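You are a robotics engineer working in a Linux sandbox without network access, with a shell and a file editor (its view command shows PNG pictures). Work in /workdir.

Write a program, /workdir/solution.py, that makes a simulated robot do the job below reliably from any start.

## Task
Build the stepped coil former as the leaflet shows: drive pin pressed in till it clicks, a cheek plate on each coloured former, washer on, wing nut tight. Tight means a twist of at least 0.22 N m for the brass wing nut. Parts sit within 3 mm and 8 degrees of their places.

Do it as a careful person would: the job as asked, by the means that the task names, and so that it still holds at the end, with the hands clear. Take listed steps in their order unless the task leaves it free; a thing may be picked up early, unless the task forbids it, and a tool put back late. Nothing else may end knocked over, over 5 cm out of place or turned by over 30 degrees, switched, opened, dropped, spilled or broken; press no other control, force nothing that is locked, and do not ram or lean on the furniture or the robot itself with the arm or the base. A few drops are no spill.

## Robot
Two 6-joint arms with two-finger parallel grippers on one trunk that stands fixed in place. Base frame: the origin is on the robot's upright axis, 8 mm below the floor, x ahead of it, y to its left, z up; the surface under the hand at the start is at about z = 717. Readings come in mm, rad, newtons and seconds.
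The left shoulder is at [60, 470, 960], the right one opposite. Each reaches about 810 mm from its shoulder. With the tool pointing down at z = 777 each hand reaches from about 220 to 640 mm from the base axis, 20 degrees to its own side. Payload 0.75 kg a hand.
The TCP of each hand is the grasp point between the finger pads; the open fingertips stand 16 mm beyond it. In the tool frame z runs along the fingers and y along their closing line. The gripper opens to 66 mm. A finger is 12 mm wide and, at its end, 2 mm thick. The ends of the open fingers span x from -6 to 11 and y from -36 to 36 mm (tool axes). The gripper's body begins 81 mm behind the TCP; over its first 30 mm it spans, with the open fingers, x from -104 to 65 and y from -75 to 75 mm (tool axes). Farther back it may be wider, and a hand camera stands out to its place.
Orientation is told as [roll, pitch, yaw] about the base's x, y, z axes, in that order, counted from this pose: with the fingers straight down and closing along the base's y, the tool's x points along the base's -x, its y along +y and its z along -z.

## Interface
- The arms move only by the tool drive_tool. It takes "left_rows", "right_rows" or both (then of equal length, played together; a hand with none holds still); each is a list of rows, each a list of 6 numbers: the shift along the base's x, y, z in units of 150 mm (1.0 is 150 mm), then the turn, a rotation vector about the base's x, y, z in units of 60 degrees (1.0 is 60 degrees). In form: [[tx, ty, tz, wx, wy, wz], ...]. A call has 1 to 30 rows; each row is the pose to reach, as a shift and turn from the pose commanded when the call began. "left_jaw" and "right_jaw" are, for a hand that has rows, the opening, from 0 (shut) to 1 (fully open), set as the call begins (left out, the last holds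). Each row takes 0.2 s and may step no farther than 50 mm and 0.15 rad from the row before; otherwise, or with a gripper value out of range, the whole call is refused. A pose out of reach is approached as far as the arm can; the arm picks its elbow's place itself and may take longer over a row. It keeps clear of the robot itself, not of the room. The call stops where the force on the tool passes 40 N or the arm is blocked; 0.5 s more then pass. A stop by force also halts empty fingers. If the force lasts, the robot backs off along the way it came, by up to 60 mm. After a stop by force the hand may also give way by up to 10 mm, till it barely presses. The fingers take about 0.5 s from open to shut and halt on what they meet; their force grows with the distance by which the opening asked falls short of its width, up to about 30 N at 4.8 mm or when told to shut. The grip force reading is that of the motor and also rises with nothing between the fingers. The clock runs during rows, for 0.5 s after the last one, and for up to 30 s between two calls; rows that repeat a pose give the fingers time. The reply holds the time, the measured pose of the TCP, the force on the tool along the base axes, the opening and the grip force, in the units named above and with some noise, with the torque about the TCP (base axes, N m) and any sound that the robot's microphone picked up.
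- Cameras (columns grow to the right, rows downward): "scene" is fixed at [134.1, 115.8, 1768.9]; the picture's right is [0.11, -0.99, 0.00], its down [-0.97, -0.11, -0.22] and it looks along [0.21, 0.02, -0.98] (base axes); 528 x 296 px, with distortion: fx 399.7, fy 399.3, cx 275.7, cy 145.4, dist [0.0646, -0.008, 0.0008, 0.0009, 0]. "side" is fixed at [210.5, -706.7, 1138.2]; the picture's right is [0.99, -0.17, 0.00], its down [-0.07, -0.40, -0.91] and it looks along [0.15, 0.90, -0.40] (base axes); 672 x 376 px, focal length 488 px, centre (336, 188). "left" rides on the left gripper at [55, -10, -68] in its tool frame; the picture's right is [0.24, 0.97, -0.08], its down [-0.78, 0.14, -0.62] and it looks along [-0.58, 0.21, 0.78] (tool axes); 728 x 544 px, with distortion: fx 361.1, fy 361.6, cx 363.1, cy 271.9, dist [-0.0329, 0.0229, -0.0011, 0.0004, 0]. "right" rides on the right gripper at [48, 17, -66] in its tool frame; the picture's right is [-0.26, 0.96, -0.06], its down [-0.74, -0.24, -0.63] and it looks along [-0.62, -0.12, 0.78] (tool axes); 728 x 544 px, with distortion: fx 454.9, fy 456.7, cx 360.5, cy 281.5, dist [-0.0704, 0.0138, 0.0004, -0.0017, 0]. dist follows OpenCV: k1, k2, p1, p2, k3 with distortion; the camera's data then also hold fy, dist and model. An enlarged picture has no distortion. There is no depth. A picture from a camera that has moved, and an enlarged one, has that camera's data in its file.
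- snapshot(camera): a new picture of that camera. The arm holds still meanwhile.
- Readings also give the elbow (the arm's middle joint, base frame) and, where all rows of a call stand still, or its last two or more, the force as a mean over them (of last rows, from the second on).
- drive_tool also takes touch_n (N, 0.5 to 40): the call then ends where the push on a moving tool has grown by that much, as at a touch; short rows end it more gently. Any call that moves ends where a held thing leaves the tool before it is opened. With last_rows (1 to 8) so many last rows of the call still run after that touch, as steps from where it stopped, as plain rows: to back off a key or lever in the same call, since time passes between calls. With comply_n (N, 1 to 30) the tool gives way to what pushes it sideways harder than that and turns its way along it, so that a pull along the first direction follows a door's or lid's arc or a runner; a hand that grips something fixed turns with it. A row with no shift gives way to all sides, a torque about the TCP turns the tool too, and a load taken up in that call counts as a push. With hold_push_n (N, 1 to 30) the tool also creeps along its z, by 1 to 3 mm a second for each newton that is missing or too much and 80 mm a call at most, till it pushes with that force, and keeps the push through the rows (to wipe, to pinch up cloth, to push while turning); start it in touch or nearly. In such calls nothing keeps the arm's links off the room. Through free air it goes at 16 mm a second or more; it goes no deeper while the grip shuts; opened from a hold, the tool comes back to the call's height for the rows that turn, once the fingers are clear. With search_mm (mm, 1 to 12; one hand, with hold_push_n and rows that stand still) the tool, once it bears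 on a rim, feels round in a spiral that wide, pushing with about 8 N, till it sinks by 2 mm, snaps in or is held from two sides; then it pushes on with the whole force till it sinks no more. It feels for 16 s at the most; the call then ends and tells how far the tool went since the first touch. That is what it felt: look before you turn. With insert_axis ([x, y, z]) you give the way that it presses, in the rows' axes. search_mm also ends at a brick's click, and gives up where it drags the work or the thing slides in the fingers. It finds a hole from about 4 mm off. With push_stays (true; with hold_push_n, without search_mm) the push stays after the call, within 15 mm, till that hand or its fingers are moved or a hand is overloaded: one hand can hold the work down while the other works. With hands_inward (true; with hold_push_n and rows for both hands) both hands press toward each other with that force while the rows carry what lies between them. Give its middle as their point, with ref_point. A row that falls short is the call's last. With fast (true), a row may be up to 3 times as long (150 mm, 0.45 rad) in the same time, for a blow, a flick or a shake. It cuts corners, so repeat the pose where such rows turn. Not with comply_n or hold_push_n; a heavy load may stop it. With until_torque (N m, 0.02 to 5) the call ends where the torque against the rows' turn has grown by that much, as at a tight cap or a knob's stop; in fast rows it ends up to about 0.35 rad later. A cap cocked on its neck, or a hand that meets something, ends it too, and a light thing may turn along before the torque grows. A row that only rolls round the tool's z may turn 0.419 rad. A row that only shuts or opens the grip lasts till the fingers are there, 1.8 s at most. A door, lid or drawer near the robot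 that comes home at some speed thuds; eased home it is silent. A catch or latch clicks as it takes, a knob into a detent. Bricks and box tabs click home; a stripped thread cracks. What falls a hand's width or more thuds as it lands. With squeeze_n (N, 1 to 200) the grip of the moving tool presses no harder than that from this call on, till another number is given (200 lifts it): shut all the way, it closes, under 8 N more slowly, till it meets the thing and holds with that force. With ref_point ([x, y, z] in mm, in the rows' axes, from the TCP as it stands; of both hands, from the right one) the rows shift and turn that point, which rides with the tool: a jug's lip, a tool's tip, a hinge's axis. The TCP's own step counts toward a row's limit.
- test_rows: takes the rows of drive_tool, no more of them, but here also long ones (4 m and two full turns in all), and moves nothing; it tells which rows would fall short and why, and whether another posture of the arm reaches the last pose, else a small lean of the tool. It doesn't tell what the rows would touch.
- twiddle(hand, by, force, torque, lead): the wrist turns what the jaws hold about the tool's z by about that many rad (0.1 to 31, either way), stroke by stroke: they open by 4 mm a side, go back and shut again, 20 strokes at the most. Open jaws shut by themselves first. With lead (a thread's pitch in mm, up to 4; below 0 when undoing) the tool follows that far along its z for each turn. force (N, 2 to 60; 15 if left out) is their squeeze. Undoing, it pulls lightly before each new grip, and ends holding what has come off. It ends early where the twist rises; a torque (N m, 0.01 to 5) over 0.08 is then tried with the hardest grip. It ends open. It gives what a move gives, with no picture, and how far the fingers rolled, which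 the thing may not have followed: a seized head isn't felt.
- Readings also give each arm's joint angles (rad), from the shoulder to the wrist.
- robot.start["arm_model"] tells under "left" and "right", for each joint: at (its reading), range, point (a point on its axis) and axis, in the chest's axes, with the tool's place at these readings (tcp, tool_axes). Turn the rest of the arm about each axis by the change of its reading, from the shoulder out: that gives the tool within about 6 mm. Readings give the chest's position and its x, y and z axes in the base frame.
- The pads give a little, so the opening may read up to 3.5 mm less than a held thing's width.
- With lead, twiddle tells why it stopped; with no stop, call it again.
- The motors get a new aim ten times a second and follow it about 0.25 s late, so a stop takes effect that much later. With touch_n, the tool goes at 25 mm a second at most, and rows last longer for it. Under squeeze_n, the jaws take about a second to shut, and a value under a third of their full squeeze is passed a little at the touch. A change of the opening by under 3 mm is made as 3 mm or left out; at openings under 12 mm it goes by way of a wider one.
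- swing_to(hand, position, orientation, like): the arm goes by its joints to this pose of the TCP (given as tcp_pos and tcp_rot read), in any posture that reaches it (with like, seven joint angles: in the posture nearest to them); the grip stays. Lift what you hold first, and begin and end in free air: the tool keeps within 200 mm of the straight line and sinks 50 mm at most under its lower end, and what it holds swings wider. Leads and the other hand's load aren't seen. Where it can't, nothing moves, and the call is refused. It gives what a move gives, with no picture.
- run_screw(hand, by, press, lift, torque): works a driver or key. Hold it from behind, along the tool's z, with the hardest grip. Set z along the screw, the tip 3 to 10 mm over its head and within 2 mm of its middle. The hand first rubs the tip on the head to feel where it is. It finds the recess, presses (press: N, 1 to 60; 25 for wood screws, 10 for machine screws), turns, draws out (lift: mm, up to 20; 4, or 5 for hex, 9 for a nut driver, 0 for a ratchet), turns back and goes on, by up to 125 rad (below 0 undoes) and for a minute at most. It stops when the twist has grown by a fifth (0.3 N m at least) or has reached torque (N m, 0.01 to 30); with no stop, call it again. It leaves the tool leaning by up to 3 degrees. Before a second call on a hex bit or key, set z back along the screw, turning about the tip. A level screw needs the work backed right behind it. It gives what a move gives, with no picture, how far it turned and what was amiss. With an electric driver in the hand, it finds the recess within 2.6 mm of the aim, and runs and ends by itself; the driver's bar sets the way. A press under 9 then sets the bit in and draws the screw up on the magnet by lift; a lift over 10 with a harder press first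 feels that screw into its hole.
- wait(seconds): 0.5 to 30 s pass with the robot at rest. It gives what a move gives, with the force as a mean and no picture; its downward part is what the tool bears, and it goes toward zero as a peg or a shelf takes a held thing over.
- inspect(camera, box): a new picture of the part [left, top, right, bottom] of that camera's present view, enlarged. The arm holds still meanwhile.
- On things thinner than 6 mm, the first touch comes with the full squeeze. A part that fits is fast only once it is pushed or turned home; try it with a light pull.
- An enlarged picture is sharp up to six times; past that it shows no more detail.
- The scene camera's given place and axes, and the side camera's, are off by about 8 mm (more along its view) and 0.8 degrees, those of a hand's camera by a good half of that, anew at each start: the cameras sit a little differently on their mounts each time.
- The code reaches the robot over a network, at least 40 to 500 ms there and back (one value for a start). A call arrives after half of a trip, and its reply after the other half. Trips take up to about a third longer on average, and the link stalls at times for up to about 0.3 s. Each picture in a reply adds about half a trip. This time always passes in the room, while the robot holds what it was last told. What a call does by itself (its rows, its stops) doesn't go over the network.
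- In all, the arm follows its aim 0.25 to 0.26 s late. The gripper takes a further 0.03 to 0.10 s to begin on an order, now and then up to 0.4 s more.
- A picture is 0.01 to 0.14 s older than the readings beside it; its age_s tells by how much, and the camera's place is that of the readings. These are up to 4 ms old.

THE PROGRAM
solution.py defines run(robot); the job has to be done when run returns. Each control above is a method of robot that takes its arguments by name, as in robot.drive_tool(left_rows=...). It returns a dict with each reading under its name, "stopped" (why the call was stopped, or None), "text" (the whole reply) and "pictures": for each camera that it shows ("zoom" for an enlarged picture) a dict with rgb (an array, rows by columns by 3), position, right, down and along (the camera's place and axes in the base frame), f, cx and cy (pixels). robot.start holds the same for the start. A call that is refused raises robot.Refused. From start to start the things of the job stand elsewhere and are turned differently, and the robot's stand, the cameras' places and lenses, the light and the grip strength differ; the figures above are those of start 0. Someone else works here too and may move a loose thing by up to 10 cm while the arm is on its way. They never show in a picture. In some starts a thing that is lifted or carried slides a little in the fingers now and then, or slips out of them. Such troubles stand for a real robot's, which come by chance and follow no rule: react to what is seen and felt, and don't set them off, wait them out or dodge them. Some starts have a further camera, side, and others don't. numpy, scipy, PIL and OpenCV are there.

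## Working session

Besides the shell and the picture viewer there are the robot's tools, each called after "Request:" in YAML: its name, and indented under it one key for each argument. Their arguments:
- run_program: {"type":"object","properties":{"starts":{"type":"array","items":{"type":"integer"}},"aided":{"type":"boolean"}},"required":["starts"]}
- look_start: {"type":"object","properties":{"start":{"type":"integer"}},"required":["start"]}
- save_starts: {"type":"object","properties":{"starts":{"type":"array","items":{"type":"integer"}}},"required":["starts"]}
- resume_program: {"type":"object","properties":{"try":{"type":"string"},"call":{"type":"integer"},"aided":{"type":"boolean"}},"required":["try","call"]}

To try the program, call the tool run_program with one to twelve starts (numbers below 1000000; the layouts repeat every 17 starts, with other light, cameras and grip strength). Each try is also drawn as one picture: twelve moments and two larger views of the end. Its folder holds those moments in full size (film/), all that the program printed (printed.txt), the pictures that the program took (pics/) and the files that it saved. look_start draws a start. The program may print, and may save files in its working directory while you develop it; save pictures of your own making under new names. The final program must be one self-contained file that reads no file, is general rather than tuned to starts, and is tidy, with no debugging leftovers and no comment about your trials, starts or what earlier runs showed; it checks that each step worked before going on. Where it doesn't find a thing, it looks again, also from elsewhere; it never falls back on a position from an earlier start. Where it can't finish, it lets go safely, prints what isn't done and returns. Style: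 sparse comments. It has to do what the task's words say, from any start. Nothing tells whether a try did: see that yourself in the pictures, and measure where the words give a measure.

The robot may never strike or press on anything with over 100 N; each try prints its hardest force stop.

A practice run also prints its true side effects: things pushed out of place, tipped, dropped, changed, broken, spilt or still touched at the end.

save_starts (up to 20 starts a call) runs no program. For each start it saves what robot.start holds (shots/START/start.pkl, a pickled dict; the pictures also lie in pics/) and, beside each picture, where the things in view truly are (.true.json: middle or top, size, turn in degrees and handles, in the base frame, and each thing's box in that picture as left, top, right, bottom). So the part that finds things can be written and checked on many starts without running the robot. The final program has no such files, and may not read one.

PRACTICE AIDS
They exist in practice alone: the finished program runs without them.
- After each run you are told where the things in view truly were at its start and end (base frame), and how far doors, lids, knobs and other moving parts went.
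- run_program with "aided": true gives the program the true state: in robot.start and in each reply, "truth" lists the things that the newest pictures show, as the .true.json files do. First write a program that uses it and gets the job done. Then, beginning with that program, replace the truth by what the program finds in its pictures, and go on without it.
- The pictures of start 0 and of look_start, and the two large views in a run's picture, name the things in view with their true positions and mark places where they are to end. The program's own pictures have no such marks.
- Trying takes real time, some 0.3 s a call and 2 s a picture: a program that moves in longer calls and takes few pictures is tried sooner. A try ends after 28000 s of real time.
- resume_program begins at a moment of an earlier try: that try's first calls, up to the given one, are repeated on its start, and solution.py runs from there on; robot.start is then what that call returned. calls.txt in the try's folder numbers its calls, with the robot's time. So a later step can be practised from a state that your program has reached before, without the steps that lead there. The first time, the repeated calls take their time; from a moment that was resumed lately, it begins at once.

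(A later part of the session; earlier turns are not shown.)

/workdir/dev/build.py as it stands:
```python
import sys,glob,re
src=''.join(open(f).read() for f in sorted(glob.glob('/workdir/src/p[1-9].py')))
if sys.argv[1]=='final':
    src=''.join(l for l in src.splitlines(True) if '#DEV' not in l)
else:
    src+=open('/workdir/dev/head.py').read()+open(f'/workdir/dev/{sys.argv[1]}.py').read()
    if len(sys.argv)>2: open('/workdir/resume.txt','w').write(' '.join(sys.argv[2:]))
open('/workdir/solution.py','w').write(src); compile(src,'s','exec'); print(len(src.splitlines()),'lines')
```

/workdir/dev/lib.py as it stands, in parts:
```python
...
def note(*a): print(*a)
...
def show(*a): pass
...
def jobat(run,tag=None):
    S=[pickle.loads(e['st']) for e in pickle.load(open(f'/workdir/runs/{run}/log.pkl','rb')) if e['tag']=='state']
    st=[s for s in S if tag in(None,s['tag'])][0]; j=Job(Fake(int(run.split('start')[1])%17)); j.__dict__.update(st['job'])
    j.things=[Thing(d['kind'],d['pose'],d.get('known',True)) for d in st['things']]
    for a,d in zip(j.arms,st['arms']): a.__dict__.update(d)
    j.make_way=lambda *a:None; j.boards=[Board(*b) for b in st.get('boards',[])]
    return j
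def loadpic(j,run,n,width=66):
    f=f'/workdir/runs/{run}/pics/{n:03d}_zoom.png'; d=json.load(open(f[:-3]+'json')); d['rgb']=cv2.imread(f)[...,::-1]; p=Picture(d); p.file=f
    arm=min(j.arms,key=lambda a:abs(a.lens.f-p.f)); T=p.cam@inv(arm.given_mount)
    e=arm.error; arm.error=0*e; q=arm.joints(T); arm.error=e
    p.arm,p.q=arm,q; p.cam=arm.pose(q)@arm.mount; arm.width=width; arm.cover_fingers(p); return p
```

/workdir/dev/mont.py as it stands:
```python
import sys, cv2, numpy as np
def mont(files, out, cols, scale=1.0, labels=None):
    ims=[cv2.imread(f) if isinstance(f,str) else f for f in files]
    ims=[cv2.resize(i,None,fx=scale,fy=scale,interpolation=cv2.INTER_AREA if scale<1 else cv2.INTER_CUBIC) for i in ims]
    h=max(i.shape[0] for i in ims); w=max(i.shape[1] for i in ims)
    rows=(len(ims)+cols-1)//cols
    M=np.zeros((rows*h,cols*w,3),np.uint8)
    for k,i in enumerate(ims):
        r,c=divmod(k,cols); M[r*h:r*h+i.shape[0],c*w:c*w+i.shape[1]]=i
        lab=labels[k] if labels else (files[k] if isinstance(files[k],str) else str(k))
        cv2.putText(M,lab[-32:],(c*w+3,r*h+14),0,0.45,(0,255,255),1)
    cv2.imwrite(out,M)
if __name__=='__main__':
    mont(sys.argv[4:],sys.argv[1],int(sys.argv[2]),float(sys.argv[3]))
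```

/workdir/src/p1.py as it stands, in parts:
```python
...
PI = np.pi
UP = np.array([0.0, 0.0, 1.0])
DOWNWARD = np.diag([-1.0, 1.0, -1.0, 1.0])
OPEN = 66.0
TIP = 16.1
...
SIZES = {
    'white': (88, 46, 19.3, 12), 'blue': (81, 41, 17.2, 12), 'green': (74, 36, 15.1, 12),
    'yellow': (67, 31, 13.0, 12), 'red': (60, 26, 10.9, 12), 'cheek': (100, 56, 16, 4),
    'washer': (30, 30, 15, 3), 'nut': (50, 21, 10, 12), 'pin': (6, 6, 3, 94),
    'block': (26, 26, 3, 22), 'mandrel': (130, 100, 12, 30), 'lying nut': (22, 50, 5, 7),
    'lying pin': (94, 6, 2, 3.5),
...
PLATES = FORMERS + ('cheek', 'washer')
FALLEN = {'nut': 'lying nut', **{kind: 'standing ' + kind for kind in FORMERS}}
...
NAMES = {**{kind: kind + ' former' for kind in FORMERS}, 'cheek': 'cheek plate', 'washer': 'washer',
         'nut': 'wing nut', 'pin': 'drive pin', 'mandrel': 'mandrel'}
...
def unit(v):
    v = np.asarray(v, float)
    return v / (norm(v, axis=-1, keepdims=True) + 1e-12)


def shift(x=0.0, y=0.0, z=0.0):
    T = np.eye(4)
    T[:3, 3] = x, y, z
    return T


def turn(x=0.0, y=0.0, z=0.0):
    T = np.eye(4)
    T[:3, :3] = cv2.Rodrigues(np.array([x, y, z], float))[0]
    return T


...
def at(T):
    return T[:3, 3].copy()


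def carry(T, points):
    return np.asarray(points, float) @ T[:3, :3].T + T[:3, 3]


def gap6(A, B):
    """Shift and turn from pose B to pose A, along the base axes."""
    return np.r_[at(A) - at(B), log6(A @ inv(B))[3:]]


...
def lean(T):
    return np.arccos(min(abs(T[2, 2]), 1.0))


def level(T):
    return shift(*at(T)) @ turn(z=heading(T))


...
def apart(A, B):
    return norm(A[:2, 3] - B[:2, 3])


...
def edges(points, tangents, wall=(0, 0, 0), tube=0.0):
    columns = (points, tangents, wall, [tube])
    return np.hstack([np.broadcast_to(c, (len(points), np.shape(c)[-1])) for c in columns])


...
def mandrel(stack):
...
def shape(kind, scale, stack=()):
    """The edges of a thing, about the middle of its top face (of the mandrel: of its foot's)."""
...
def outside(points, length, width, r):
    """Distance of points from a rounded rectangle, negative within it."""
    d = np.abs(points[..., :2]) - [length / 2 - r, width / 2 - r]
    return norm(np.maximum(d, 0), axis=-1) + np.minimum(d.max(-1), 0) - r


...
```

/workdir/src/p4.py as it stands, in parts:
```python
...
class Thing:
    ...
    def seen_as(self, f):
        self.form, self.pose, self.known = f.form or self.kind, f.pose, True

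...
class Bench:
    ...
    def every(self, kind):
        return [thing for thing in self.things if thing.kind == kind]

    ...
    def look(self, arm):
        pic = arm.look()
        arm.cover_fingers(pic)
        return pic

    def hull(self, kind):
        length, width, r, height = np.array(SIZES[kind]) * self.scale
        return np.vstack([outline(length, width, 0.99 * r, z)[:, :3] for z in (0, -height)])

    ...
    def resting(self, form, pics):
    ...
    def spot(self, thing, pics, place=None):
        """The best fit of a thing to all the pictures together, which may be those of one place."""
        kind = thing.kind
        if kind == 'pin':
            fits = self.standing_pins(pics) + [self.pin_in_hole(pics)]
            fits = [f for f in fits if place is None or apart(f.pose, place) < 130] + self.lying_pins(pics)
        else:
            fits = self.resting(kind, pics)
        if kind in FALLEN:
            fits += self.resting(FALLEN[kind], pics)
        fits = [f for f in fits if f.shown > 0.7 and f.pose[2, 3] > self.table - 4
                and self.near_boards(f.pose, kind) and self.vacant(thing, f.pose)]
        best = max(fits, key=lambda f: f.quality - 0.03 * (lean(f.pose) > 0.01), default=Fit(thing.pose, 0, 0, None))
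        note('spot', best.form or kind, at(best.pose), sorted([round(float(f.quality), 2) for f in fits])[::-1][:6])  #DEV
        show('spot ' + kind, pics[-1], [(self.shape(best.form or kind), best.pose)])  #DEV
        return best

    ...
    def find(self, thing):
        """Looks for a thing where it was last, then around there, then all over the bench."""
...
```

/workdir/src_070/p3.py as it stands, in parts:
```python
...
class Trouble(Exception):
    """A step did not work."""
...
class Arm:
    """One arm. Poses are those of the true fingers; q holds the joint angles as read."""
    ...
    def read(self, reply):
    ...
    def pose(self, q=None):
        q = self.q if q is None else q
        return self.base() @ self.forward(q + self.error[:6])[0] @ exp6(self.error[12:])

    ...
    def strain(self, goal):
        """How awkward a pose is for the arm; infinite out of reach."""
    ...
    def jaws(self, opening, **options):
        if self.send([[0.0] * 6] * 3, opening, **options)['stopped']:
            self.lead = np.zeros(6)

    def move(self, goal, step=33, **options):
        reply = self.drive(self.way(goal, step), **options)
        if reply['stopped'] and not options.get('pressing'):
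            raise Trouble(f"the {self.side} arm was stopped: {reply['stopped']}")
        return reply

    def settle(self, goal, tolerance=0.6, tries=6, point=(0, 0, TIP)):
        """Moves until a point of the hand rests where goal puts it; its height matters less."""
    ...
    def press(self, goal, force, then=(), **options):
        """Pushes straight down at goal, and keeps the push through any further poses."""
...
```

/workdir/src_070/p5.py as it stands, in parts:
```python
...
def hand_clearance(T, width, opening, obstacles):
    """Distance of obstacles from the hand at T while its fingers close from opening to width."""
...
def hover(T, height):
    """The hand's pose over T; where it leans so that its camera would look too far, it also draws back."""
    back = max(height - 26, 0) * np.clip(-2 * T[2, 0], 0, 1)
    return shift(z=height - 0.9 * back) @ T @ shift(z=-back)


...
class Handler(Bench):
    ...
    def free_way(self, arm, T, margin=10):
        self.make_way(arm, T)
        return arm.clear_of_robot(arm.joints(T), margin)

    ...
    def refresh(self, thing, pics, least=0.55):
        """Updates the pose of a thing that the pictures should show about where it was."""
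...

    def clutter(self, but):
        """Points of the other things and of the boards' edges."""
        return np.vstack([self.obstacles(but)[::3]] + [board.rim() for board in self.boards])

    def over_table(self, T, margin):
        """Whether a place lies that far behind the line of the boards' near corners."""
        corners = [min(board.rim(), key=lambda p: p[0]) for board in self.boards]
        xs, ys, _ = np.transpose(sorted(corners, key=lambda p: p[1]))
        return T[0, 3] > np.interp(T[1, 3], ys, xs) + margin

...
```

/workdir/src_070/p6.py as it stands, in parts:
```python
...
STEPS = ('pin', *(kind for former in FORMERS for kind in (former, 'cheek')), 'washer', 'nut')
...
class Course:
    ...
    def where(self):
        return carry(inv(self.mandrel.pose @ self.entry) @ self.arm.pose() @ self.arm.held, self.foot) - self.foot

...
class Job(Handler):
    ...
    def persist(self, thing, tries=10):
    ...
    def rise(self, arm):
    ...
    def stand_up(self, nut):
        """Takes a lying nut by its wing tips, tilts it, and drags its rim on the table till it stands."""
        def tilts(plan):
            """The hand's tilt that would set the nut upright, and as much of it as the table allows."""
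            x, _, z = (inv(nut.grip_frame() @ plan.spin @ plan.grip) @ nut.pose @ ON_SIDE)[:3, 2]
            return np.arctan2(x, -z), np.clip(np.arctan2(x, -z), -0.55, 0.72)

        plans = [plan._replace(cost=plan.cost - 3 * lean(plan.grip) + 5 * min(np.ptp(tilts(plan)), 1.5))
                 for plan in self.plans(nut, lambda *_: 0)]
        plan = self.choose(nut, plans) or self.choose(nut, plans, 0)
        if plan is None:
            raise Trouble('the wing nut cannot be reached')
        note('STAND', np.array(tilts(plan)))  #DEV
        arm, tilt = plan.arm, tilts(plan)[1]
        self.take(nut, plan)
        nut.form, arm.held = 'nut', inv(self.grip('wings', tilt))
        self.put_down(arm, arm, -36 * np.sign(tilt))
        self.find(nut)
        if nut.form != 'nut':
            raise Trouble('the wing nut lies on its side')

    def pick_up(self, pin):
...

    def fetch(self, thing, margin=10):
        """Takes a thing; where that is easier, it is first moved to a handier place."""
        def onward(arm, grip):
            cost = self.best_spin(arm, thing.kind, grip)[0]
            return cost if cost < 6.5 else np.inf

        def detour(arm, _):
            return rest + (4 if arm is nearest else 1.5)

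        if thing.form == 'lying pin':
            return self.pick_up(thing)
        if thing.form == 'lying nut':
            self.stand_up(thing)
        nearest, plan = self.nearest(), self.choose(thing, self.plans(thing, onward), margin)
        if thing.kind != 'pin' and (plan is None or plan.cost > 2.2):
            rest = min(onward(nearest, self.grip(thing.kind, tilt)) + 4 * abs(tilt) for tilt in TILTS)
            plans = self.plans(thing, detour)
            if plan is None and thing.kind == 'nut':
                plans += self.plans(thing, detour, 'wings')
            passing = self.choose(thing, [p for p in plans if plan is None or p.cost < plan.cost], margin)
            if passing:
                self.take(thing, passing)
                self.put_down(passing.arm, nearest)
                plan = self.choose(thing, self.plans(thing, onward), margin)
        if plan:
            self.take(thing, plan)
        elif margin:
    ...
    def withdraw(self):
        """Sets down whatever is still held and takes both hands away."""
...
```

```bash
cd /workdir && python3 - <<'EOF'
def sub(f,a,b,n=1):
    s=open(f).read(); assert s.count(a)==n,(f,a,s.count(a)); open(f,'w').write(s.replace(a,b))
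p1,p2,p4,p5,p6=[f'src/p{k}.py' for k in (1,2,4,5,6)]
sub(p4,"""            fits += self.resting(FALLEN[kind], pics)""","""            fits += [f for f in self.resting(FALLEN[kind], pics) if kind == 'nut' or f.quality > 0.8]""")
sub(p6,"""    def fetch(self, thing, margin=10):""",'''    def way_out(self, thing):
        """The shift that leaves a plate lying flat with room for the fingers; None if it is best left."""
        def gaps(way):
            return outside(carry(inv(shift(*way) @ here), points), length, width, r) + 15 * lower

        def crowding(way):
            T = shift(*way) @ here
            return max(9 - gaps(way).min(), 0) / 3 + max(260 - T[0, 3], 0) / 15 + 9 * (not self.over_table(T, 25))

        here, (length, width, r, _) = level(thing.pose), np.array(SIZES[thing.kind]) * self.scale
        points = self.clutter(thing, 1)
        lower = points[:, 2] < carry(thing.pose, self.hull(thing.form))[:, 2].min() + 3
        if thing.form != thing.kind:
            return min(np.outer((0.7, -0.7), width * here[:3, 1]), key=crowding)
        urge = sum(thing.misses.values()) + 3 * (lean(thing.pose) > 0.35)
        ways, allowed = [(crowding(0 * UP) + urge - 2, None)], np.where(gaps(0 * UP) < -1.5, -np.inf, -1.5)
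        for angle in np.arange(24) * PI / 12 if urge else ():
            for way in np.outer(range(10, 100, 10), [np.cos(angle), np.sin(angle), 0]):
                if np.any(gaps(way) < allowed):
                    break
                ways.append((crowding(way) + abs(norm(way) - 30) / 35, way))
        return min(ways, key=lambda item: item[0])[1]

    def rake(self, thing, way):
        """With a corner of the shut fingertips, tips a standing plate over or draws a lying one by its hole."""
        def hand(posture, part):
            return shift(*at(thing.pose) + part * way - depth * UP) @ posture

        def cost(arm, posture):
            stops = [hand(posture, part) for part in (first, 0.5, 1)]
            crowding = max(6 - min(hand_clearance(T, 0, 0, obstacles) for T in stops), 0)
            slant = 2 * abs(posture[:3, 0] @ unit(way)) - posture[2, 0]
            return max(self.strain(arm, T, 130) for T in stops) + crowding + slant

        first, depth, force = (0, 2.5, 3) if thing.form == thing.kind else (-20 / norm(way), 8, 0)
        postures = [turn(z=k * PI / 8) @ turn(y=tilt) @ DOWNWARD @ shift(-corner, 0, -TIP)
                    for k in range(16) for tilt, corner in ((0.45, -1.6), (-0.45, 8.44))]
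        obstacles = self.obstacles(thing)
        choices = sorted(((cost(*choice), *choice) for choice in product(self.arms, postures)), key=lambda c: c[0])
        for price, arm, posture in choices:
            if price < 9 and self.free_way(arm, hand(posture, first)):
                break
        else:
            return
        note('RAKE', thing.form, arm.side, at(thing.pose), lean(thing.pose), way, price, posture[:3, 0])  #DEV
        self.go(arm, hover(hand(posture, first), 60), opening=OPEN)
        self.refresh(thing, [self.look(arm)])
        arm.jaws(0, squeeze_n=200)
        arm.settle(shift(z=depth + 6) @ hand(posture, first), 1, 4)
        arm.move(hand(posture, first), 3, pressing=True)
        note('in hole', gap6(arm.pose(), hand(posture, first))[:3], arm.force)  #DEV
        show('rake', self.look(arm), [(self.shape(thing.form), thing.pose)])  #DEV
        arm.press(hand(posture, first), force, [hand(posture, part) for part in np.linspace(first, 1, 18)])
        note('raked', gap6(arm.pose(), hand(posture, 1))[:3], arm.force)  #DEV
        show('raked', self.look(arm), [(self.shape(thing.form), shift(*way) @ thing.pose)])  #DEV
        arm.move(shift(z=30) @ arm.pose(), 8)
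        self.rise(arm)
        thing.pose, thing.known, thing.misses = shift(*way) @ thing.pose, False, Counter()
        self.find(thing)

    def fetch(self, thing, margin=10):''')
sub(p6,"""            self.stand_up(thing)
        nearest""","""            self.stand_up(thing)
        way = self.way_out(thing) if thing.kind in PLATES and margin else None
        if way is not None:
            self.rake(thing, way)
        if thing.form != thing.kind:
            raise Trouble(f'the {NAMES[thing.kind]} is on its side')
        nearest""")
sub(p6,"""        self.find(nut)
        if nut.form != 'nut':
            raise Trouble('the wing nut lies on its side')
""","""        self.find(nut)
""")
sub(p5,"""    def clutter(self, but):
        \"\"\"Points of the other things and of the boards' edges.\"\"\"
        return np.vstack([self.obstacles(but)[::3]]""","""    def clutter(self, but, step=3):
        \"\"\"Points of the other things and of the boards' edges.\"\"\"
        return np.vstack([self.obstacles(but)[::step]]""")
EOF
cat > dev/z3.py <<'EOF'
from lib import *
class Stop(Exception): pass
def go(*a,**k): raise Stop
j=jobat('071_start199'); run='070_start199'; j.stack=STEPS[:3]; j.go=go
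j.mandrel.pose=shift(339,-2,j.mandrel.pose[2,3])@turn(z=np.radians(172))
j.things=[t for t in j.things if t.kind not in('pin','white')]
t=j.every('blue')[0]; t.seen_as(j.spot(t,[loadpic(j,run,n) for n in (309,311,313)]))
w=j.way_out(t); print(w)
try: j.rake(t,w)
except Stop: pass
j=jobat('071_start201'); run='070_start201'; j.stack=STEPS[:2]; j.go=go
j.things=[t for t in j.things if t.kind not in('pin','white')]
t=min(j.every('cheek'),key=lambda t:t.pose[1,3])
for a,b in (((269,271,273),(276,278,280)),((330,332,334),(336,338,340))):
    j.mandrel.seen_as(j.spot(j.mandrel,[loadpic(j,run,n) for n in a]))
    pics=[loadpic(j,run,n) for n in b]
    t.seen_as(j.spot(t,pics)); print(lean(t.pose)); 
    for upd in (0,1):
      if upd: bl=j.every('blue')[0]; f=j.spot(bl,pics); print(f.quality); f.quality>0.6 and bl.seen_as(f)
      for m in (0,1,2):
        t.misses=Counter({0:m}); t0=time.time(); w=j.way_out(t); print(m,w,time.time()-t0)
        try: w is not None and j.rake(t,w)
        except Stop: pass
for run in ('071_start199','071_start201','067_start85','038_start69'):
    j=jobat(run)
    for t in j.things:
        if t.kind in PLATES:
            o=[]
            for m in (0,1,2,3): t.misses=Counter({0:m}); o.append(j.way_out(t))
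            print(run,t.kind,at(t.pose),round(lean(t.pose),2),*o)
EOF
cd dev && python3 z3.py
```

```text
spot standing blue [ 313.96 -302.27  754.54] [0.86, 0.85, 0.85, 0.8]
[22.15 15.51 -0.  ]
RAKE standing blue right [ 313.96 -302.27  754.54] 0.0006710921002126975 [22.15 15.51 -0.  ] 0.14679336616959254 [-0.64  0.64  0.43]
spot mandrel [289.67  91.11 730.77] [0.91, 0.91, 0.9, 0.9, 0.9, 0.9]
spot cheek [293.76  21.25 721.14] [0.88, 0.88, 0.88, 0.88, 0.87, 0.87]
0.3223150545424501
0 None 0.022864341735839844
1 None 0.016894102096557617
2 None 0.01706528663635254
spot blue [255.69 -22.48 720.57] [0.88, 0.88, 0.88, 0.88, 0.88, 0.88]
0.8813559322033898
0 None 0.008832454681396484
1 None 0.017023324966430664
2 None 0.0168914794921875
spot mandrel [282.63  97.8  730.53] [0.9, 0.89, 0.89, 0.89, 0.89, 0.89]
spot cheek [293.14  24.93 714.18] [0.91, 0.91, 0.91, 0.9, 0.9, 0.9]
0.0001896013997801535
0 None 0.008867263793945312
1 None 0.01958918571472168
2 [9.66 2.59 0.  ] 0.01990032196044922
RAKE cheek right [293.14  24.93 714.18] 0.0001896013997801535 [9.66 2.59 0.  ] 0.17348376537614937 [-0.34  0.83  0.43]
spot blue [252.83 -36.44 720.63] [1.0, 1.0, 1.0, 1.0, 1.0, 1.0]
1.0
0 None 0.00860905647277832
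1 [ 48.3  -12.94   0.  ] 0.04965019226074219
RAKE cheek right [293.14  24.93 714.18] 0.0001896013997801535 [ 48.3  -12.94   0.  ] 0.9267208548451301 [0.   0.9  0.43]
2 [ 48.3  -12.94   0.  ] 0.051122426986694336
RAKE cheek right [293.14  24.93 714.18] 0.0001896013997801535 [ 48.3  -12.94   0.  ] 0.9267208548451301 [0.   0.9  0.43]
071_start199 cheek [294.76 235.37 729.63] 0.0 None None None [25.98 15.    0.  ]
071_start199 cheek [297.97 322.5  729.69] 0.0 None None None [30.  0.  0.]
071_start199 white [ 254.41 -182.89  728.  ] 0.0 None None [30.  0.  0.] [30.  0.  0.]
071_start199 green [ 353.76 -197.25  728.  ] 0.0 None None None [30.  0.  0.]
071_start199 red [ 388.17 -262.87  727.9 ] 0.0 None None None [-28.98   7.76   0.  ]
071_start199 blue [ 358.94 -329.85  727.83] 0.0 None None None [30.  0.  0.]
071_start199 cheek [414.32 128.4  729.62] 0.0 None None None [25.98 15.    0.  ]
071_start199 cheek [423.76 220.86 729.73] 0.0 None None None [25.98 15.    0.  ]
071_start199 cheek [433.19 313.24 729.59] 0.0 None None None [25.98 15.    0.  ]
071_start199 yellow [ 305.81 -387.54  728.02] 0.0 None None [30.  0.  0.] [30.  0.  0.]
071_start199 washer [282.51 141.8  728.46] 0.0 None None None [30.  0.  0.]
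071_start201 red [342.82 -68.69 721.51] 0.0 None None None [30.  0.  0.]
071_start201 blue [255.7  -22.38 721.53] 0.0 None None [ 15.   -25.98   0.  ] [ 15.   -25.98   0.  ]
071_start201 white [356.57  -2.42 721.84] 0.0 None None None [30.  0.  0.]
071_start201 yellow [ 353.81 -234.03  714.62] 0.0 None [ -7.76 -28.98   0.  ] [ -7.76 -28.98   0.  ] [ -7.76 -28.98   0.  ]
071_start201 green [ 284.97 -237.81  719.39] 0.15 None [ -7.76 -28.98   0.  ] [ -7.76 -28.98   0.  ] [ -7.76 -28.98   0.  ]
071_start201 cheek [356.7  320.63 722.4 ] 0.0 None None None [15.   25.98  0.  ]
071_start201 cheek [231.24 492.51 722.03] 0.0 None None [ 15.   -25.98   0.  ] [ 15.   -25.98   0.  ]
071_start201 cheek [233.47 404.74 722.95] 0.0 None [ 25.  -43.3   0. ] [ 25.  -43.3   0. ] [ 25.  -43.3   0. ]
071_start201 cheek [348.06 498.   722.26] 0.0 None None None [15.   25.98  0.  ]
071_start201 cheek [352.42 409.23 722.35] 0.0 None None None [15.   25.98  0.  ]
071_start201 washer [235.44 314.61 721.82] 0.0 None [30.  0.  0.] [30.  0.  0.] [30.  0.  0.]
067_start85 blue [381.88  17.79 738.47] 0.0 None None None [30.  0.  0.]
067_start85 white [278.86  23.67 738.38] 0.0 None None None [ -7.76 -28.98   0.  ]
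067_start85 yellow [ 305.3  -228.43  731.09] 0.0 None [-25.98 -15.     0.  ] [-25.98 -15.     0.  ] [-25.98 -15.     0.  ]
067_start85 green [ 308.56 -107.87  738.53] 0.0 None [-7.76 28.98  0.  ] [-7.76 28.98  0.  ] [-7.76 28.98  0.  ]
067_start85 red [362.65 -96.82 738.45] 0.0 None None None [30.  0.  0.]
067_start85 cheek [369.51 327.36 740.25] 0.0 None None None [15.   25.98  0.  ]
067_start85 cheek [238.83 407.61 740.58] 0.0 None [ 21.21 -21.21   0.  ] [ 21.21 -21.21   0.  ] [ 21.21 -21.21   0.  ]
067_start85 cheek [354.57 508.33 740.26] 0.0 None None None [15.   25.98  0.  ]
067_start85 cheek [362.02 417.77 740.31] 0.0 None None None [15.   25.98  0.  ]
067_start85 washer [246.18 317.12 739.21] 0.0 None None [30.  0.  0.] [30.  0.  0.]
067_start85 cheek [225.35 499.95 739.92] 0.0 None [ 25.98 -15.     0.  ] [ 25.98 -15.     0.  ] [ 25.98 -15.     0.  ]
038_start69 cheek [245.53 261.69 733.15] 0.0 None None [ 15.   -25.98   0.  ] [ 15.   -25.98   0.  ]
038_start69 green [ 345.33 -185.34  732.31] 0.0 None None None [30.  0.  0.]
038_start69 red [ 383.45 -264.36  731.92] 0.0 None None None [15.   25.98  0.  ]
038_start69 yellow [ 347.68 -345.14  732.44] 0.0 None None None [30.  0.  0.]
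038_start69 blue [ 264.56 -270.41  732.06] 0.0 None [30.  0.  0.] [30.  0.  0.] [30.  0.  0.]
038_start69 white [ 257.79 -165.89  732.65] 0.0 None None [25.98 15.    0.  ] [25.98 15.    0.  ]
038_start69 cheek [371.47 269.5  733.09] 0.0 None None None [21.21 21.21  0.  ]
038_start69 cheek [374.37 183.52 733.17] 0.0 None None None [-25.98  15.     0.  ]
038_start69 cheek [368.42 355.52 733.09] 0.0 None None None [15.   25.98  0.  ]
038_start69 cheek [243.83 353.53 732.92] 0.0 None [ 21.21 -21.21   0.  ] [ 21.21 -21.21   0.  ] [ 21.21 -21.21   0.  ]
038_start69 washer [247.53 179.2  732.07] 0.0 None None [30.  0.  0.] [30.  0.  0.]
```

```bash
cd /workdir && python3 - <<'EOF'
s=open('src/p6.py').read()
a=s.index('    def way_out'); b=s.index('    def rake')
s=s[:a]+'''    def way_out(self, thing):
        """The shift that leaves a plate lying flat with room for the fingers; None if there is no need."""
        def gaps(way):
            return outside(carry(inv(shift(*way) @ here), points), length, width, r) + 15 * lower

        def cost(way):
            T, swept = shift(*way) @ here, min(gaps(part * way)[beside].min() for part in (0.25, 0.5, 0.75, 1))
            place = max(260 - T[0, 3], 0) / 15 + 9 * (not self.over_table(T, 25))
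            return max(9 - gaps(way).min(), 0) / 3 + max(-swept, 0) / 3 + place + norm(way) / 35

        here, (length, width, r, _) = level(thing.pose), np.array(SIZES[thing.kind]) * self.scale
        points = self.clutter(thing, 1)
        lower = points[:, 2] < carry(thing.pose, self.hull(thing.form))[:, 2].min() + 3
        beside, hemmed_in = (gaps(0 * UP) > -3) & ~lower, gaps(0 * UP).min() < 3
        if thing.form != thing.kind:
            return min(np.outer((0.7, -0.7), width * here[:3, 1]), key=cost)
        if lean(thing.pose) < 0.35 and sum(thing.misses.values()) < (1 if hemmed_in else 3):
            return None
        return min((carry(turn(z=k * PI / 12), [far, 0, 0]) for k in range(24) for far in range(30, 100, 10)), key=cost)

'''+s[b:]
open('src/p6.py','w').write(s)
EOF
cd dev && python3 z3.py | cut -c1-170 | head -70
```

```text
spot standing blue [ 313.96 -302.27  754.54] [0.86, 0.85, 0.85, 0.8]
[22.15 15.51 -0.  ]
RAKE standing blue right [ 313.96 -302.27  754.54] 0.0006710921002126975 [22.15 15.51 -0.  ] 0.14679336616959254 [-0.64  0.64  0.43]
spot mandrel [289.67  91.11 730.77] [0.91, 0.91, 0.9, 0.9, 0.9, 0.9]
spot cheek [293.76  21.25 721.14] [0.88, 0.88, 0.88, 0.88, 0.87, 0.87]
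0.3223150545424501
0 None 0.01828312873840332
1 [ 67.61 -18.12   0.  ] 0.5910060405731201
RAKE cheek right [293.76  21.25 721.14] 0.3223150545424501 [ 67.61 -18.12   0.  ] 0.9072078781975512 [0.   0.9  0.43]
2 [ 67.61 -18.12   0.  ] 0.5992085933685303
RAKE cheek right [293.76  21.25 721.14] 0.3223150545424501 [ 67.61 -18.12   0.  ] 0.9072078781975512 [0.   0.9  0.43]
spot blue [255.69 -22.48 720.57] [0.88, 0.88, 0.88, 0.88, 0.88, 0.88]
0.8813559322033898
0 None 0.005888938903808594
1 [ 67.61 -18.12   0.  ] 0.6108498573303223
RAKE cheek right [293.76  21.25 721.14] 0.3223150545424501 [ 67.61 -18.12   0.  ] 0.9072078781975512 [0.   0.9  0.43]
2 [ 67.61 -18.12   0.  ] 0.6182591915130615
RAKE cheek right [293.76  21.25 721.14] 0.3223150545424501 [ 67.61 -18.12   0.  ] 0.9072078781975512 [0.   0.9  0.43]
spot mandrel [282.63  97.8  730.53] [0.9, 0.89, 0.89, 0.89, 0.89, 0.89]
spot cheek [293.14  24.93 714.18] [0.91, 0.91, 0.91, 0.9, 0.9, 0.9]
0.0001896013997801535
0 None 0.006140232086181641
1 [ 57.96 -15.53   0.  ] 0.6367721557617188
RAKE cheek right [293.14  24.93 714.18] 0.0001896013997801535 [ 57.96 -15.53   0.  ] 0.9267208548451316 [0.   0.9  0.43]
2 [ 57.96 -15.53   0.  ] 0.6328914165496826
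RAKE cheek right [293.14  24.93 714.18] 0.0001896013997801535 [ 57.96 -15.53   0.  ] 0.9267208548451316 [0.   0.9  0.43]
spot blue [252.83 -36.44 720.63] [1.0, 1.0, 1.0, 1.0, 1.0, 1.0]
1.0
0 None 0.006026744842529297
1 [ 48.3  -12.94   0.  ] 0.6273503303527832
RAKE cheek right [293.14  24.93 714.18] 0.0001896013997801535 [ 48.3  -12.94   0.  ] 0.92672085484513 [0.   0.9  0.43]
2 [ 48.3  -12.94   0.  ] 0.5962810516357422
RAKE cheek right [293.14  24.93 714.18] 0.0001896013997801535 [ 48.3  -12.94   0.  ] 0.92672085484513 [0.   0.9  0.43]
071_start199 cheek [294.76 235.37 729.63] 0.0 None None None [25.98 15.    0.  ]
071_start199 cheek [297.97 322.5  729.69] 0.0 None None None [30.  0.  0.]
071_start199 white [ 254.41 -182.89  728.  ] 0.0 None None None [30.  0.  0.]
071_start199 green [ 353.76 -197.25  728.  ] 0.0 None None None [30.  0.  0.]
071_start199 red [ 388.17 -262.87  727.9 ] 0.0 None None None [-28.98   7.76   0.  ]
071_start199 blue [ 358.94 -329.85  727.83] 0.0 None None None [30.  0.  0.]
071_start199 cheek [414.32 128.4  729.62] 0.0 None None None [25.98 15.    0.  ]
071_start199 cheek [423.76 220.86 729.73] 0.0 None None None [25.98 15.    0.  ]
071_start199 cheek [433.19 313.24 729.59] 0.0 None None None [25.98 15.    0.  ]
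071_start199 yellow [ 305.81 -387.54  728.02] 0.0 None None None [30.  0.  0.]
071_start199 washer [282.51 141.8  728.46] 0.0 None None None [30.  0.  0.]
071_start201 red [342.82 -68.69 721.51] 0.0 None None None [30.  0.  0.]
071_start201 blue [255.7  -22.38 721.53] 0.0 None None None [21.21 21.21  0.  ]
071_start201 white [356.57  -2.42 721.84] 0.0 None None None [30.  0.  0.]
071_start201 yellow [ 353.81 -234.03  714.62] 0.0 None [ -7.76 -28.98   0.  ] [ -7.76 -28.98   0.  ] [ -7.76 -28.98   0.  ]
071_start201 green [ 284.97 -237.81  719.39] 0.15 None [ -7.76 -28.98   0.  ] [ -7.76 -28.98   0.  ] [ -7.76 -28.98   0.  ]
071_start201 cheek [356.7  320.63 722.4 ] 0.0 None None None [21.21 21.21  0.  ]
071_start201 cheek [231.24 492.51 722.03] 0.0 None None None [ 15.   -25.98   0.  ]
071_start201 cheek [233.47 404.74 722.95] 0.0 None None None [ 25.  -43.3   0. ]
071_start201 cheek [348.06 498.   722.26] 0.0 None None None [21.21 21.21  0.  ]
071_start201 cheek [352.42 409.23 722.35] 0.0 None None None [21.21 21.21  0.  ]
071_start201 washer [235.44 314.61 721.82] 0.0 None None None [30.  0.  0.]
067_start85 blue [381.88  17.79 738.47] 0.0 None None None [30.  0.  0.]
067_start85 white [278.86  23.67 738.38] 0.0 None None None [ -7.76 -28.98   0.  ]
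067_start85 yellow [ 305.3  -228.43  731.09] 0.0 None [-25.98 -15.     0.  ] [-25.98 -15.     0.  ] [-25.98 -15.     0.  ]
067_start85 green [ 308.56 -107.87  738.53] 0.0 None None None [-7.76 28.98  0.  ]
067_start85 red [362.65 -96.82 738.45] 0.0 None None None [30.  0.  0.]
067_start85 cheek [369.51 327.36 740.25] 0.0 None None None [15.   25.98  0.  ]
067_start85 cheek [238.83 407.61 740.58] 0.0 None None None [ 21.21 -21.21   0.  ]
067_start85 cheek [354.57 508.33 740.26] 0.0 None None None [15.   25.98  0.  ]
067_start85 cheek [362.02 417.77 740.31] 0.0 None None None [15.   25.98  0.  ]
067_start85 washer [246.18 317.12 739.21] 0.0 None None None [30.  0.  0.]
067_start85 cheek [225.35 499.95 739.92] 0.0 None None None [ 25.98 -15.     0.  ]
038_start69 cheek [245.53 261.69 733.15] 0.0 None None None [21.21 21.21  0.  ]
038_start69 green [ 345.33 -185.34  732.31] 0.0 None None None [30.  0.  0.]
038_start69 red [ 383.45 -264.36  731.92] 0.0 None None None [15.   25.98  0.  ]
038_start69 yellow [ 347.68 -345.14  732.44] 0.0 None None None [30.  0.  0.]
```

```bash
cd /workdir && python3 - <<'EOF'
def sub(f,a,b,n=1):
    s=open(f).read(); assert s.count(a)==n,(f,a,s.count(a)); open(f,'w').write(s.replace(a,b))
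sub('src/p6.py',"""        way = self.way_out(thing) if thing.kind in PLATES and margin else None
""","""        loose = thing.kind in PLATES and apart(thing.pose, self.mandrel.pose) > 25
        way = self.way_out(thing) if loose and margin else None
""")
EOF
cat > dev/e24.py <<'EOF'
def main(j):
    for a in j.arms: a.lead = np.zeros(6); a.heard = 'click'
    first = '199' in open('/workdir/resume.txt').read()
    j.stack = STEPS[:3 if first else 2]
    x, y, yaw = (339, -2, 3.0) if first else (286, 95, 0)
    j.mandrel.pose = shift(x, y, j.mandrel.pose[2, 3]) @ turn(z=yaw); j.mandrel.known = False
    cheek = min(j.every('cheek'), key=lambda t: apart(t.pose, j.mandrel.pose))
    j.things = [t for t in j.things if t.kind not in ('pin', 'white') and not (first and t is cheek)]
    t = j.every('blue')[0] if first else cheek
    if not first: t.pose = shift(295, 30, 800); t.misses[0] = 1
    t.known = False
    for a in j.arms: j.rise(a)
    j.find(j.mandrel); j.find(t)
    send = Arm.send
    def spy(self, rows, opening=None, **o):
        r = send(self, rows, opening, **o); s = self.side
        note('  send', s, len(rows), opening, o, 'tip', carry(self.pose(), [0, 0, TIP]), 'w', self.width, 'F', r[s + '_force'], 'g', r[s + '_grasp_force'], r['stopped'])
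        return r
    Arm.send = spy
    j.persist(t, 4); note('DONE'); print('DONE'); j.withdraw()
_run = run
def run(robot):
    _run(robot)
    raise RuntimeError('end of measurement; this build does not do the job')
EOF
python3 dev/build.py e24 071_start199 44
```

```text
2123 lines
```

Request:
resume_program:
  try: "070_start199"
  call: 263
  aided: true

```text
start 199: the program crashed; ended at 725 s after 69 calls; force stops 0; side effects: none; picture: runs/072_start199/film.png
truly, at the start (base frame, mm): mandrel foot middle [393.0, -32.0, 768.0], turned 160.0 degrees; white former middle [257.0, -185.0, 722.0], turned 176.0 degrees; brown cheek plate middle [438.0, 310.0, 727.0], turned -6.0 degrees; blue former middle [361.0, -333.0, 722.0], turned 6.0 degrees; brown cheek plate middle [428.0, 217.0, 727.0], turned -6.0 degrees; green former middle [356.0, -200.0, 722.0], turned -88.0 degrees; brown cheek plate middle [419.0, 125.0, 727.0], turned -6.0 degrees; yellow former middle [307.0, -390.0, 722.0], turned 174.0 degrees; brown cheek plate middle [303.0, 320.0, 727.0], turned -173.0 degrees; red former middle [390.0, -266.0, 722.0], turned 179.0 degrees; brown cheek plate middle [300.0, 233.0, 727.0], turned 176.0 degrees; wide washer middle [287.0, 139.0, 727.0], turned 66.0 degrees; drive pin middle [254.0, -350.0, 761.0], turned 163.0 degrees; brass wing nut middle [225.0, -355.0, 727.0], turned 146.0 degrees; former board middle [309.0, -272.0, 723.0], turned -94.0 degrees; cheek board middle [363.0, 224.0, 717.0], turned -96.0 degrees
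truly, at the end (base frame, mm): mandrel foot middle [342.0, -5.0, 768.0], turned 172.0 degrees; white former middle [341.0, -5.0, 743.0], turned 172.0 degrees; brown cheek plate middle [438.0, 310.0, 727.0], turned -6.0 degrees; blue former middle [341.0, -5.0, 758.0], turned -8.0 degrees; brown cheek plate middle [428.0, 217.0, 727.0], turned -6.0 degrees; green former middle [356.0, -200.0, 722.0], turned -88.0 degrees; brown cheek plate middle [341.0, -5.0, 750.0], turned -8.0 degrees; yellow former middle [307.0, -390.0, 722.0], turned 174.0 degrees; brown cheek plate middle [303.0, 320.0, 727.0], turned -173.0 degrees; red former middle [390.0, -266.0, 722.0], turned 179.0 degrees; brown cheek plate middle [300.0, 233.0, 727.0], turned 176.0 degrees; wide washer middle [287.0, 139.0, 727.0], turned 66.0 degrees; drive pin middle [323.0, -2.0, 768.0], turned 127.0 degrees; brass wing nut middle [225.0, -355.0, 727.0], turned 146.0 degrees; former board middle [309.0, -272.0, 723.0], turned -94.0 degrees; cheek board middle [363.0, 224.0, 717.0], turned -96.0 degrees
DONE
Traceback (most recent call last):
  File "solution.py", line 2123, in run
    raise RuntimeError('end of measurement; this build does not do the job')
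RuntimeError: end of measurement; this build does not do the job
```

```bash
cd /workdir; head -50 runs/072_start199/notes.txt | cut -c1-200; ls dev/*.py | head -80; python3 dev/build.py e24 071_start201 45
```

```text
50 spot mandrel [337.98  -1.59 737.07] [0.84, 0.84, 0.84, 0.84, 0.84, 0.84]
50 FOUND mandrel [337.98  -1.59 737.07] 0.002 0.841
56 spot standing blue [ 314.08 -302.25  754.11] [0.86, 0.86, 0.85, 0.81, 0.81]
56 FOUND standing blue [ 314.08 -302.25  754.11] 0.001 0.859
57 RAKE standing blue right [ 314.08 -302.25  754.11] 0.001 [22.15 15.51 -0.  ] 0.147 [-0.64  0.64  0.43]
58   send right 9 66.0 {} tip [ 297.64 -312.91  854.46] w 65.9 F [3.8, 0.8, -2.2] g 0.1 None
59   send right 4 None {} tip [ 295.29 -313.34  804.33] w 65.9 F [1.3, 1.0, 1.3] g 0.1 None
60 refresh blue 0.973 1.0 [ 0.28 -0.19  0.73  0.   -0.01 -0.07]
61   send right 3 0 {'squeeze_n': 200} tip [ 293.96 -313.13  803.14] w 0.0 F [2.3, 0.6, 0.5] g 22.0 None
61    settle [  3.     0.24 -41.61]
62   send right 7 None {} tip [ 298.36 -311.76  763.8 ] w 0.0 F [-0.5, -0.3, 1.4] g 22.0 None
62    settle [-1.4  -1.13 -2.26]
63   send right 2 None {} tip [ 297.06 -313.82  760.95] w 0.0 F [0.6, 1.1, 2.2] g 21.9 None
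63    settle [-0.1   0.93  0.59]
64   send right 9 None {} tip [ 296.75 -313.33  746.88] w 0.0 F [-3.3, -1.2, 2.4] g 21.8 None
64 in hole [-0.23 -0.38 -0.63] [-3.3 -1.2  2.4]
66   send right 22 None {} tip [ 334.38 -285.97  747.71] w 0.0 F [-3.0, -1.8, 2.5] g 22.4 None
66 raked [-1.12 -0.    0.2 ] [-3.  -1.8  2.5]
68   send right 8 None {} tip [ 335.03 -285.49  779.31] w 0.0 F [-1.1, 0.3, -3.6] g 21.9 None
69   send right 3 14.0 {} tip [ 335.85 -286.13  780.27] w 14.1 F [0.3, 0.2, -2.6] g 0.1 None
70   send right 17 None {} tip [ 335.57 -285.24  855.91] w 14.1 F [-0.9, -1.2, -3.2] g 0.1 None
71   send right 10 66.0 {} tip [ 331.51 -261.03  925.82] w 65.6 F [0.6, 0.4, -3.9] g 0.1 None
73   send right 13 66.0 {} tip [ 315.24 -271.47  922.78] w 65.6 F [4.1, 3.9, 0.1] g 0.0 None
75   send right 13 66.0 {} tip [ 310.91 -291.44  927.97] w 65.6 F [4.1, 3.3, 0.4] g 0.0 None
76 spot blue [ 334.97 -287.93  727.37] [1.0, 1.0, 1.0, 1.0, 1.0, 1.0]
76 FOUND blue [ 334.97 -287.93  727.37] 0.0 1.0
77 plan blue 1.223 right tilt -0.0 45.622 0 10
78   send right 27 66.0 {} tip [ 331.31 -291.43  864.77] w 65.6 F [1.3, 0.8, 2.8] g 0.1 None
79   send right 11 66.0 {} tip [ 336.23 -289.95  853.32] w 65.6 F [0.4, 1.1, 3.1] g 0.1 None
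80   send right 5 None {} tip [ 336.76 -290.34  789.24] w 65.6 F [0.9, 0.8, 2.4] g 0.1 None
80    settle [ 0.05 -0.21 -0.82]
81 refresh blue 1.0 0.856 [ 0.08 -0.07  0.65 -0.01 -0.01 -0.09]
81    settle [  0.13  -0.29 -44.17]
82   send right 7 None {} tip [ 337.06 -291.7   744.3 ] w 65.6 F [0.4, 1.1, 2.0] g 0.1 None
83 refresh blue 1.0 0.89 [ 0.05  0.05  0.06 -0.02 -0.03 -0.01]
84   send right 3 45.622 {} tip [ 336.42 -291.67  743.82] w 45.4 F [1.7, 1.8, 1.1] g 0.1 None
84    settle [ 0.53  1.08 -9.68]
85   send right 3 None {} tip [ 337.61 -289.36  734.82] w 45.4 F [-3.5, -2.2, 2.1] g 0.1 None
85    settle [-0.66 -1.22 -0.68]
86   send right 2 None {} tip [ 337.34 -289.58  734.32] w 45.4 F [0.5, 0.3, 1.3] g 0.0 None
86    settle [-0.39 -1.   -0.18]
87   send right 2 None {} tip [ 338.04 -289.92  736.35] w 45.4 F [2.4, 2.1, -3.9] g 0.0 None
88   send right 6 None {} tip [ 336.3  -291.03  719.02] w 45.4 F [0.0, -0.4, 2.0] g 0.0 None
88 at grip [-0.59 -0.38 -0.12]
88    settle [0.64 0.45 0.12]
89   send right 3 0 {'squeeze_n': 200} tip [ 337.19 -290.94  718.72] w 37.4 F [1.4, 0.4, 2.0] g 29.1 None
89 width 37.4 38.622
90   send right 6 None {} tip [ 336.42 -290.16  756.03] w 37.4 F [-0.5, -0.2, -4.5] g 28.7 None
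91 held blue 1.0 0.805 [ 0.67  0.   -3.98 -0.2   0.3  -0.17] w 37.4
92   send right 6 None {} tip [ 335.14 -289.95  854.96] w 37.4 F [-0.7, 0.0, -4.3] g 29.1 None
dev/base.py
dev/build.py
dev/byc.py
dev/cams.py
dev/dry.py
dev/e1.py
dev/e10.py
dev/e11.py
dev/e12.py
dev/e13.py
dev/e14.py
dev/e15.py
dev/e16.py
dev/e2.py
dev/e20.py
dev/e21.py
dev/e22.py
dev/e23.py
dev/e24.py
dev/e3.py
dev/e4.py
dev/e5.py
dev/e6.py
dev/e7.py
dev/e8.py
dev/e9.py
dev/ed.py
dev/full.py
dev/head.py
dev/kin0.py
dev/lib.py
dev/lint.py
dev/mont.py
dev/peek.py
dev/pinlib.py
dev/plot.py
dev/q.py
dev/sh.py
dev/showrec.py
dev/t1.py
dev/t2.py
dev/t3.py
dev/t4.py
dev/t5.py
dev/t6.py
dev/t7.py
dev/t8.py
dev/t9.py
dev/tl.py
dev/u1.py
dev/u10.py
dev/u11.py
dev/u2.py
dev/u3.py
dev/u4.py
dev/u5.py
dev/u6.py
dev/u7.py
dev/u8.py
dev/u9.py
dev/vis0.py
dev/w1.py
dev/w10.py
dev/w11.py
dev/w12.py
dev/w13.py
dev/w14.py
dev/w15.py
dev/w2.py
dev/w3.py
dev/w30.py
dev/w31.py
dev/w31b.py
dev/w32.py
dev/w33.py
dev/w34.py
dev/w35.py
dev/w36.py
dev/w37.py
dev/w38.py
2123 lines
```

Request:
resume_program:
  try: "070_start201"
  call: 320
  aided: true

```text
start 201: the program crashed; ended at 847 s after 73 calls; force stops 0; side effects: none; picture: runs/073_start201/film.png
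truly, at the start (base frame, mm): mandrel foot middle [340.0, 129.0, 762.0], turned 4.0 degrees; white former middle [361.0, -6.0, 716.0], turned 139.0 degrees; brown cheek plate middle [357.0, 493.0, 721.0], turned 2.0 degrees; blue former middle [260.0, -25.0, 716.0], turned 55.0 degrees; brown cheek plate middle [360.0, 405.0, 721.0], turned 2.0 degrees; green former middle [287.0, -240.0, 714.0], turned 81.0 degrees; brown cheek plate middle [364.0, 316.0, 721.0], turned 2.0 degrees; yellow former middle [356.0, -238.0, 709.0], turned -175.0 degrees; brown cheek plate middle [241.0, 489.0, 721.0], turned -18.0 degrees; red former middle [346.0, -72.0, 716.0], turned -171.0 degrees; brown cheek plate middle [241.0, 402.0, 721.0], turned 167.0 degrees; wide washer middle [243.0, 312.0, 720.0], turned 73.0 degrees; drive pin middle [293.0, -194.0, 754.0], turned -105.0 degrees; brass wing nut middle [236.0, -197.0, 721.0], turned 82.0 degrees; former board middle [319.0, -97.0, 717.0], turned -88.0 degrees; cheek board middle [300.0, 403.0, 711.0], turned -88.0 degrees
truly, at the end (base frame, mm): mandrel foot middle [288.0, 95.0, 762.0], turned 1.0 degrees; white former middle [287.0, 95.0, 737.0], turned -178.0 degrees; brown cheek plate middle [357.0, 493.0, 721.0], turned 2.0 degrees; blue former middle [257.0, -39.0, 716.0], turned 48.0 degrees; brown cheek plate middle [360.0, 405.0, 721.0], turned 2.0 degrees; green former middle [287.0, -240.0, 714.0], turned 80.0 degrees; brown cheek plate middle [288.0, 95.0, 744.0], turned 2.0 degrees; yellow former middle [356.0, -238.0, 709.0], turned -175.0 degrees; brown cheek plate middle [241.0, 489.0, 721.0], turned -18.0 degrees; red former middle [347.0, -72.0, 716.0], turned -171.0 degrees; brown cheek plate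 middle [241.0, 402.0, 721.0], turned 167.0 degrees; wide washer middle [243.0, 312.0, 720.0], turned 73.0 degrees; drive pin middle [306.0, 95.0, 762.0], turned 117.0 degrees; brass wing nut middle [236.0, -196.0, 721.0], turned 82.0 degrees; cheek board middle [300.0, 403.0, 711.0], turned -88.0 degrees; copper wire middle [570.0, 544.0, 712.0]
DONE
Traceback (most recent call last):
  File "solution.py", line 2123, in run
    raise RuntimeError('end of measurement; this build does not do the job')
RuntimeError: end of measurement; this build does not do the job
```

```bash
cd /workdir && cp final_070.py solution.py; head -34 runs/073_start201/notes.txt | cut -c1-200; cat dev/sh.py
```

```text
51 spot mandrel [282.64  97.76 730.79] [0.92, 0.92, 0.91, 0.91, 0.91, 0.91]
51 FOUND mandrel [282.64  97.76 730.79] 0.004 0.915
57 spot cheek [292.71  25.5  714.69] [0.86, 0.86, 0.86, 0.86, 0.86, 0.86]
57 FOUND cheek [292.71  25.5  714.69] 0.0 0.862
58   send left 27 None {} tip [308.87 479.25 954.72] w 65.9 F [-0.9, -0.9, -1.8] g 0.1 None
59   send left 4 None {} tip [308.82 489.9  952.2 ] w 65.9 F [-2.9, -0.2, -2.1] g 0.0 None
60 RAKE cheek right [292.71  25.5  714.69] 0.0 [ 57.96 -15.53   0.  ] 0.923 [0.   0.9  0.43]
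61   send right 27 66.0 {} tip [293.92  23.54 849.15] w 65.9 F [-2.7, -5.1, 0.2] g 0.1 None
62   send right 2 66.0 {} tip [292.14  25.96 844.32] w 65.9 F [-2.9, -5.2, 0.7] g 0.0 None
63   send right 5 None {} tip [291.74  29.75 774.66] w 65.9 F [1.2, 1.0, 1.6] g 0.1 None
64 refresh cheek 0.975 0.945 [ 0.01  0.04 -0.44  0.   -0.01 -0.26]
65   send right 3 0 {'squeeze_n': 200} tip [292.53  29.81 773.7 ] w 0.0 F [1.5, 0.0, 3.0] g 22.1 None
65    settle [  0.19  -2.84 -52.75]
66   send right 9 None {} tip [293.25  26.32 721.5 ] w 0.0 F [-1.7, -3.9, 3.2] g 22.0 None
66    settle [-0.53  0.65 -0.56]
67   send right 6 None {} tip [293.54  26.87 712.39] w 0.0 F [-3.6, -7.9, 6.5] g 21.9 None
67 in hole [ 0.85 -0.1  -0.05] [-3.6 -7.9  6.5]
69   send right 22 None {} tip [343.88  15.7  711.64] w 0.0 F [-5.1, -2.5, 6.7] g 22.1 None
69 raked [-6.65  4.27 -0.8 ] [-5.1 -2.5  6.7]
71   send right 8 None {} tip [343.78  15.19 741.11] w 0.0 F [4.3, 4.2, -3.7] g 22.0 None
72   send right 3 14.0 {} tip [343.52  14.34 740.79] w 14.1 F [4.0, 6.5, -3.6] g 0.1 None
73   send right 22 None {} tip [342.23  15.44 845.45] w 14.1 F [-1.4, -0.1, -2.3] g 0.0 None
74   send right 27 None {} tip [ 310.42 -488.38  951.51] w 14.1 F [-3.6, 1.2, -0.8] g 0.1 None
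75   send right 2 None {} tip [ 308.97 -489.96  960.62] w 14.1 F [-0.3, -0.3, -3.5] g 0.2 None
76   send left 27 66.0 {} tip [333.96  35.27 918.48] w 65.9 F [-5.8, 10.4, -2.4] g 0.1 None
77   send left 4 66.0 {} tip [336.79  23.62 915.31] w 65.9 F [-5.8, 11.6, -2.7] g 0.0 None
79   send left 14 66.0 {} tip [296.77  62.88 914.72] w 65.9 F [5.8, -9.2, 0.1] g 0.0 None
81   send left 13 66.0 {} tip [302.91  50.43 917.03] w 65.9 F [6.7, -8.9, 0.3] g 0.2 None
82 spot cheek [341.9   14.93 713.89] [0.9, 0.9, 0.9, 0.9, 0.9, 0.9]
82 FOUND cheek [341.9   14.93 713.89] 0.0 0.904
83 plan cheek 1.184 left tilt -0.0 61.856 0 10
84   send left 8 66.0 {} tip [344.56  16.54 843.12] w 65.9 F [0.9, -2.0, 1.6] g 0.2 None
85   send left 5 None {} tip [344.84  12.92 779.85] w 65.9 F [1.6, -0.8, 2.2] g 0.2 None
85    settle [ 0.25  2.09 -1.41]
import sys,pickle,cv2,re
from mont import mont
L=[e for e in pickle.load(open(f'/workdir/runs/{sys.argv[1]}/log.pkl','rb')) if e['tag']=='show']
a,b=map(int,sys.argv[2].split('-')); pat=sys.argv[3] if len(sys.argv)>3 else ''
L=[e for e in L if a<=e['call']<=b and re.search(pat,e['name'])]; print(len(L)); L=L[:20]
cols=1 if len(L)<2 else 2 if len(L)<5 else 3 if len(L)<10 else 4 if len(L)<13 else 5
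mont([cv2.imdecode(e['jpg'],1) for e in L],'/workdir/v/m1.png',cols,min(1,1400/728/cols),[f"{e['call']} {e['name']}" for e in L])
```

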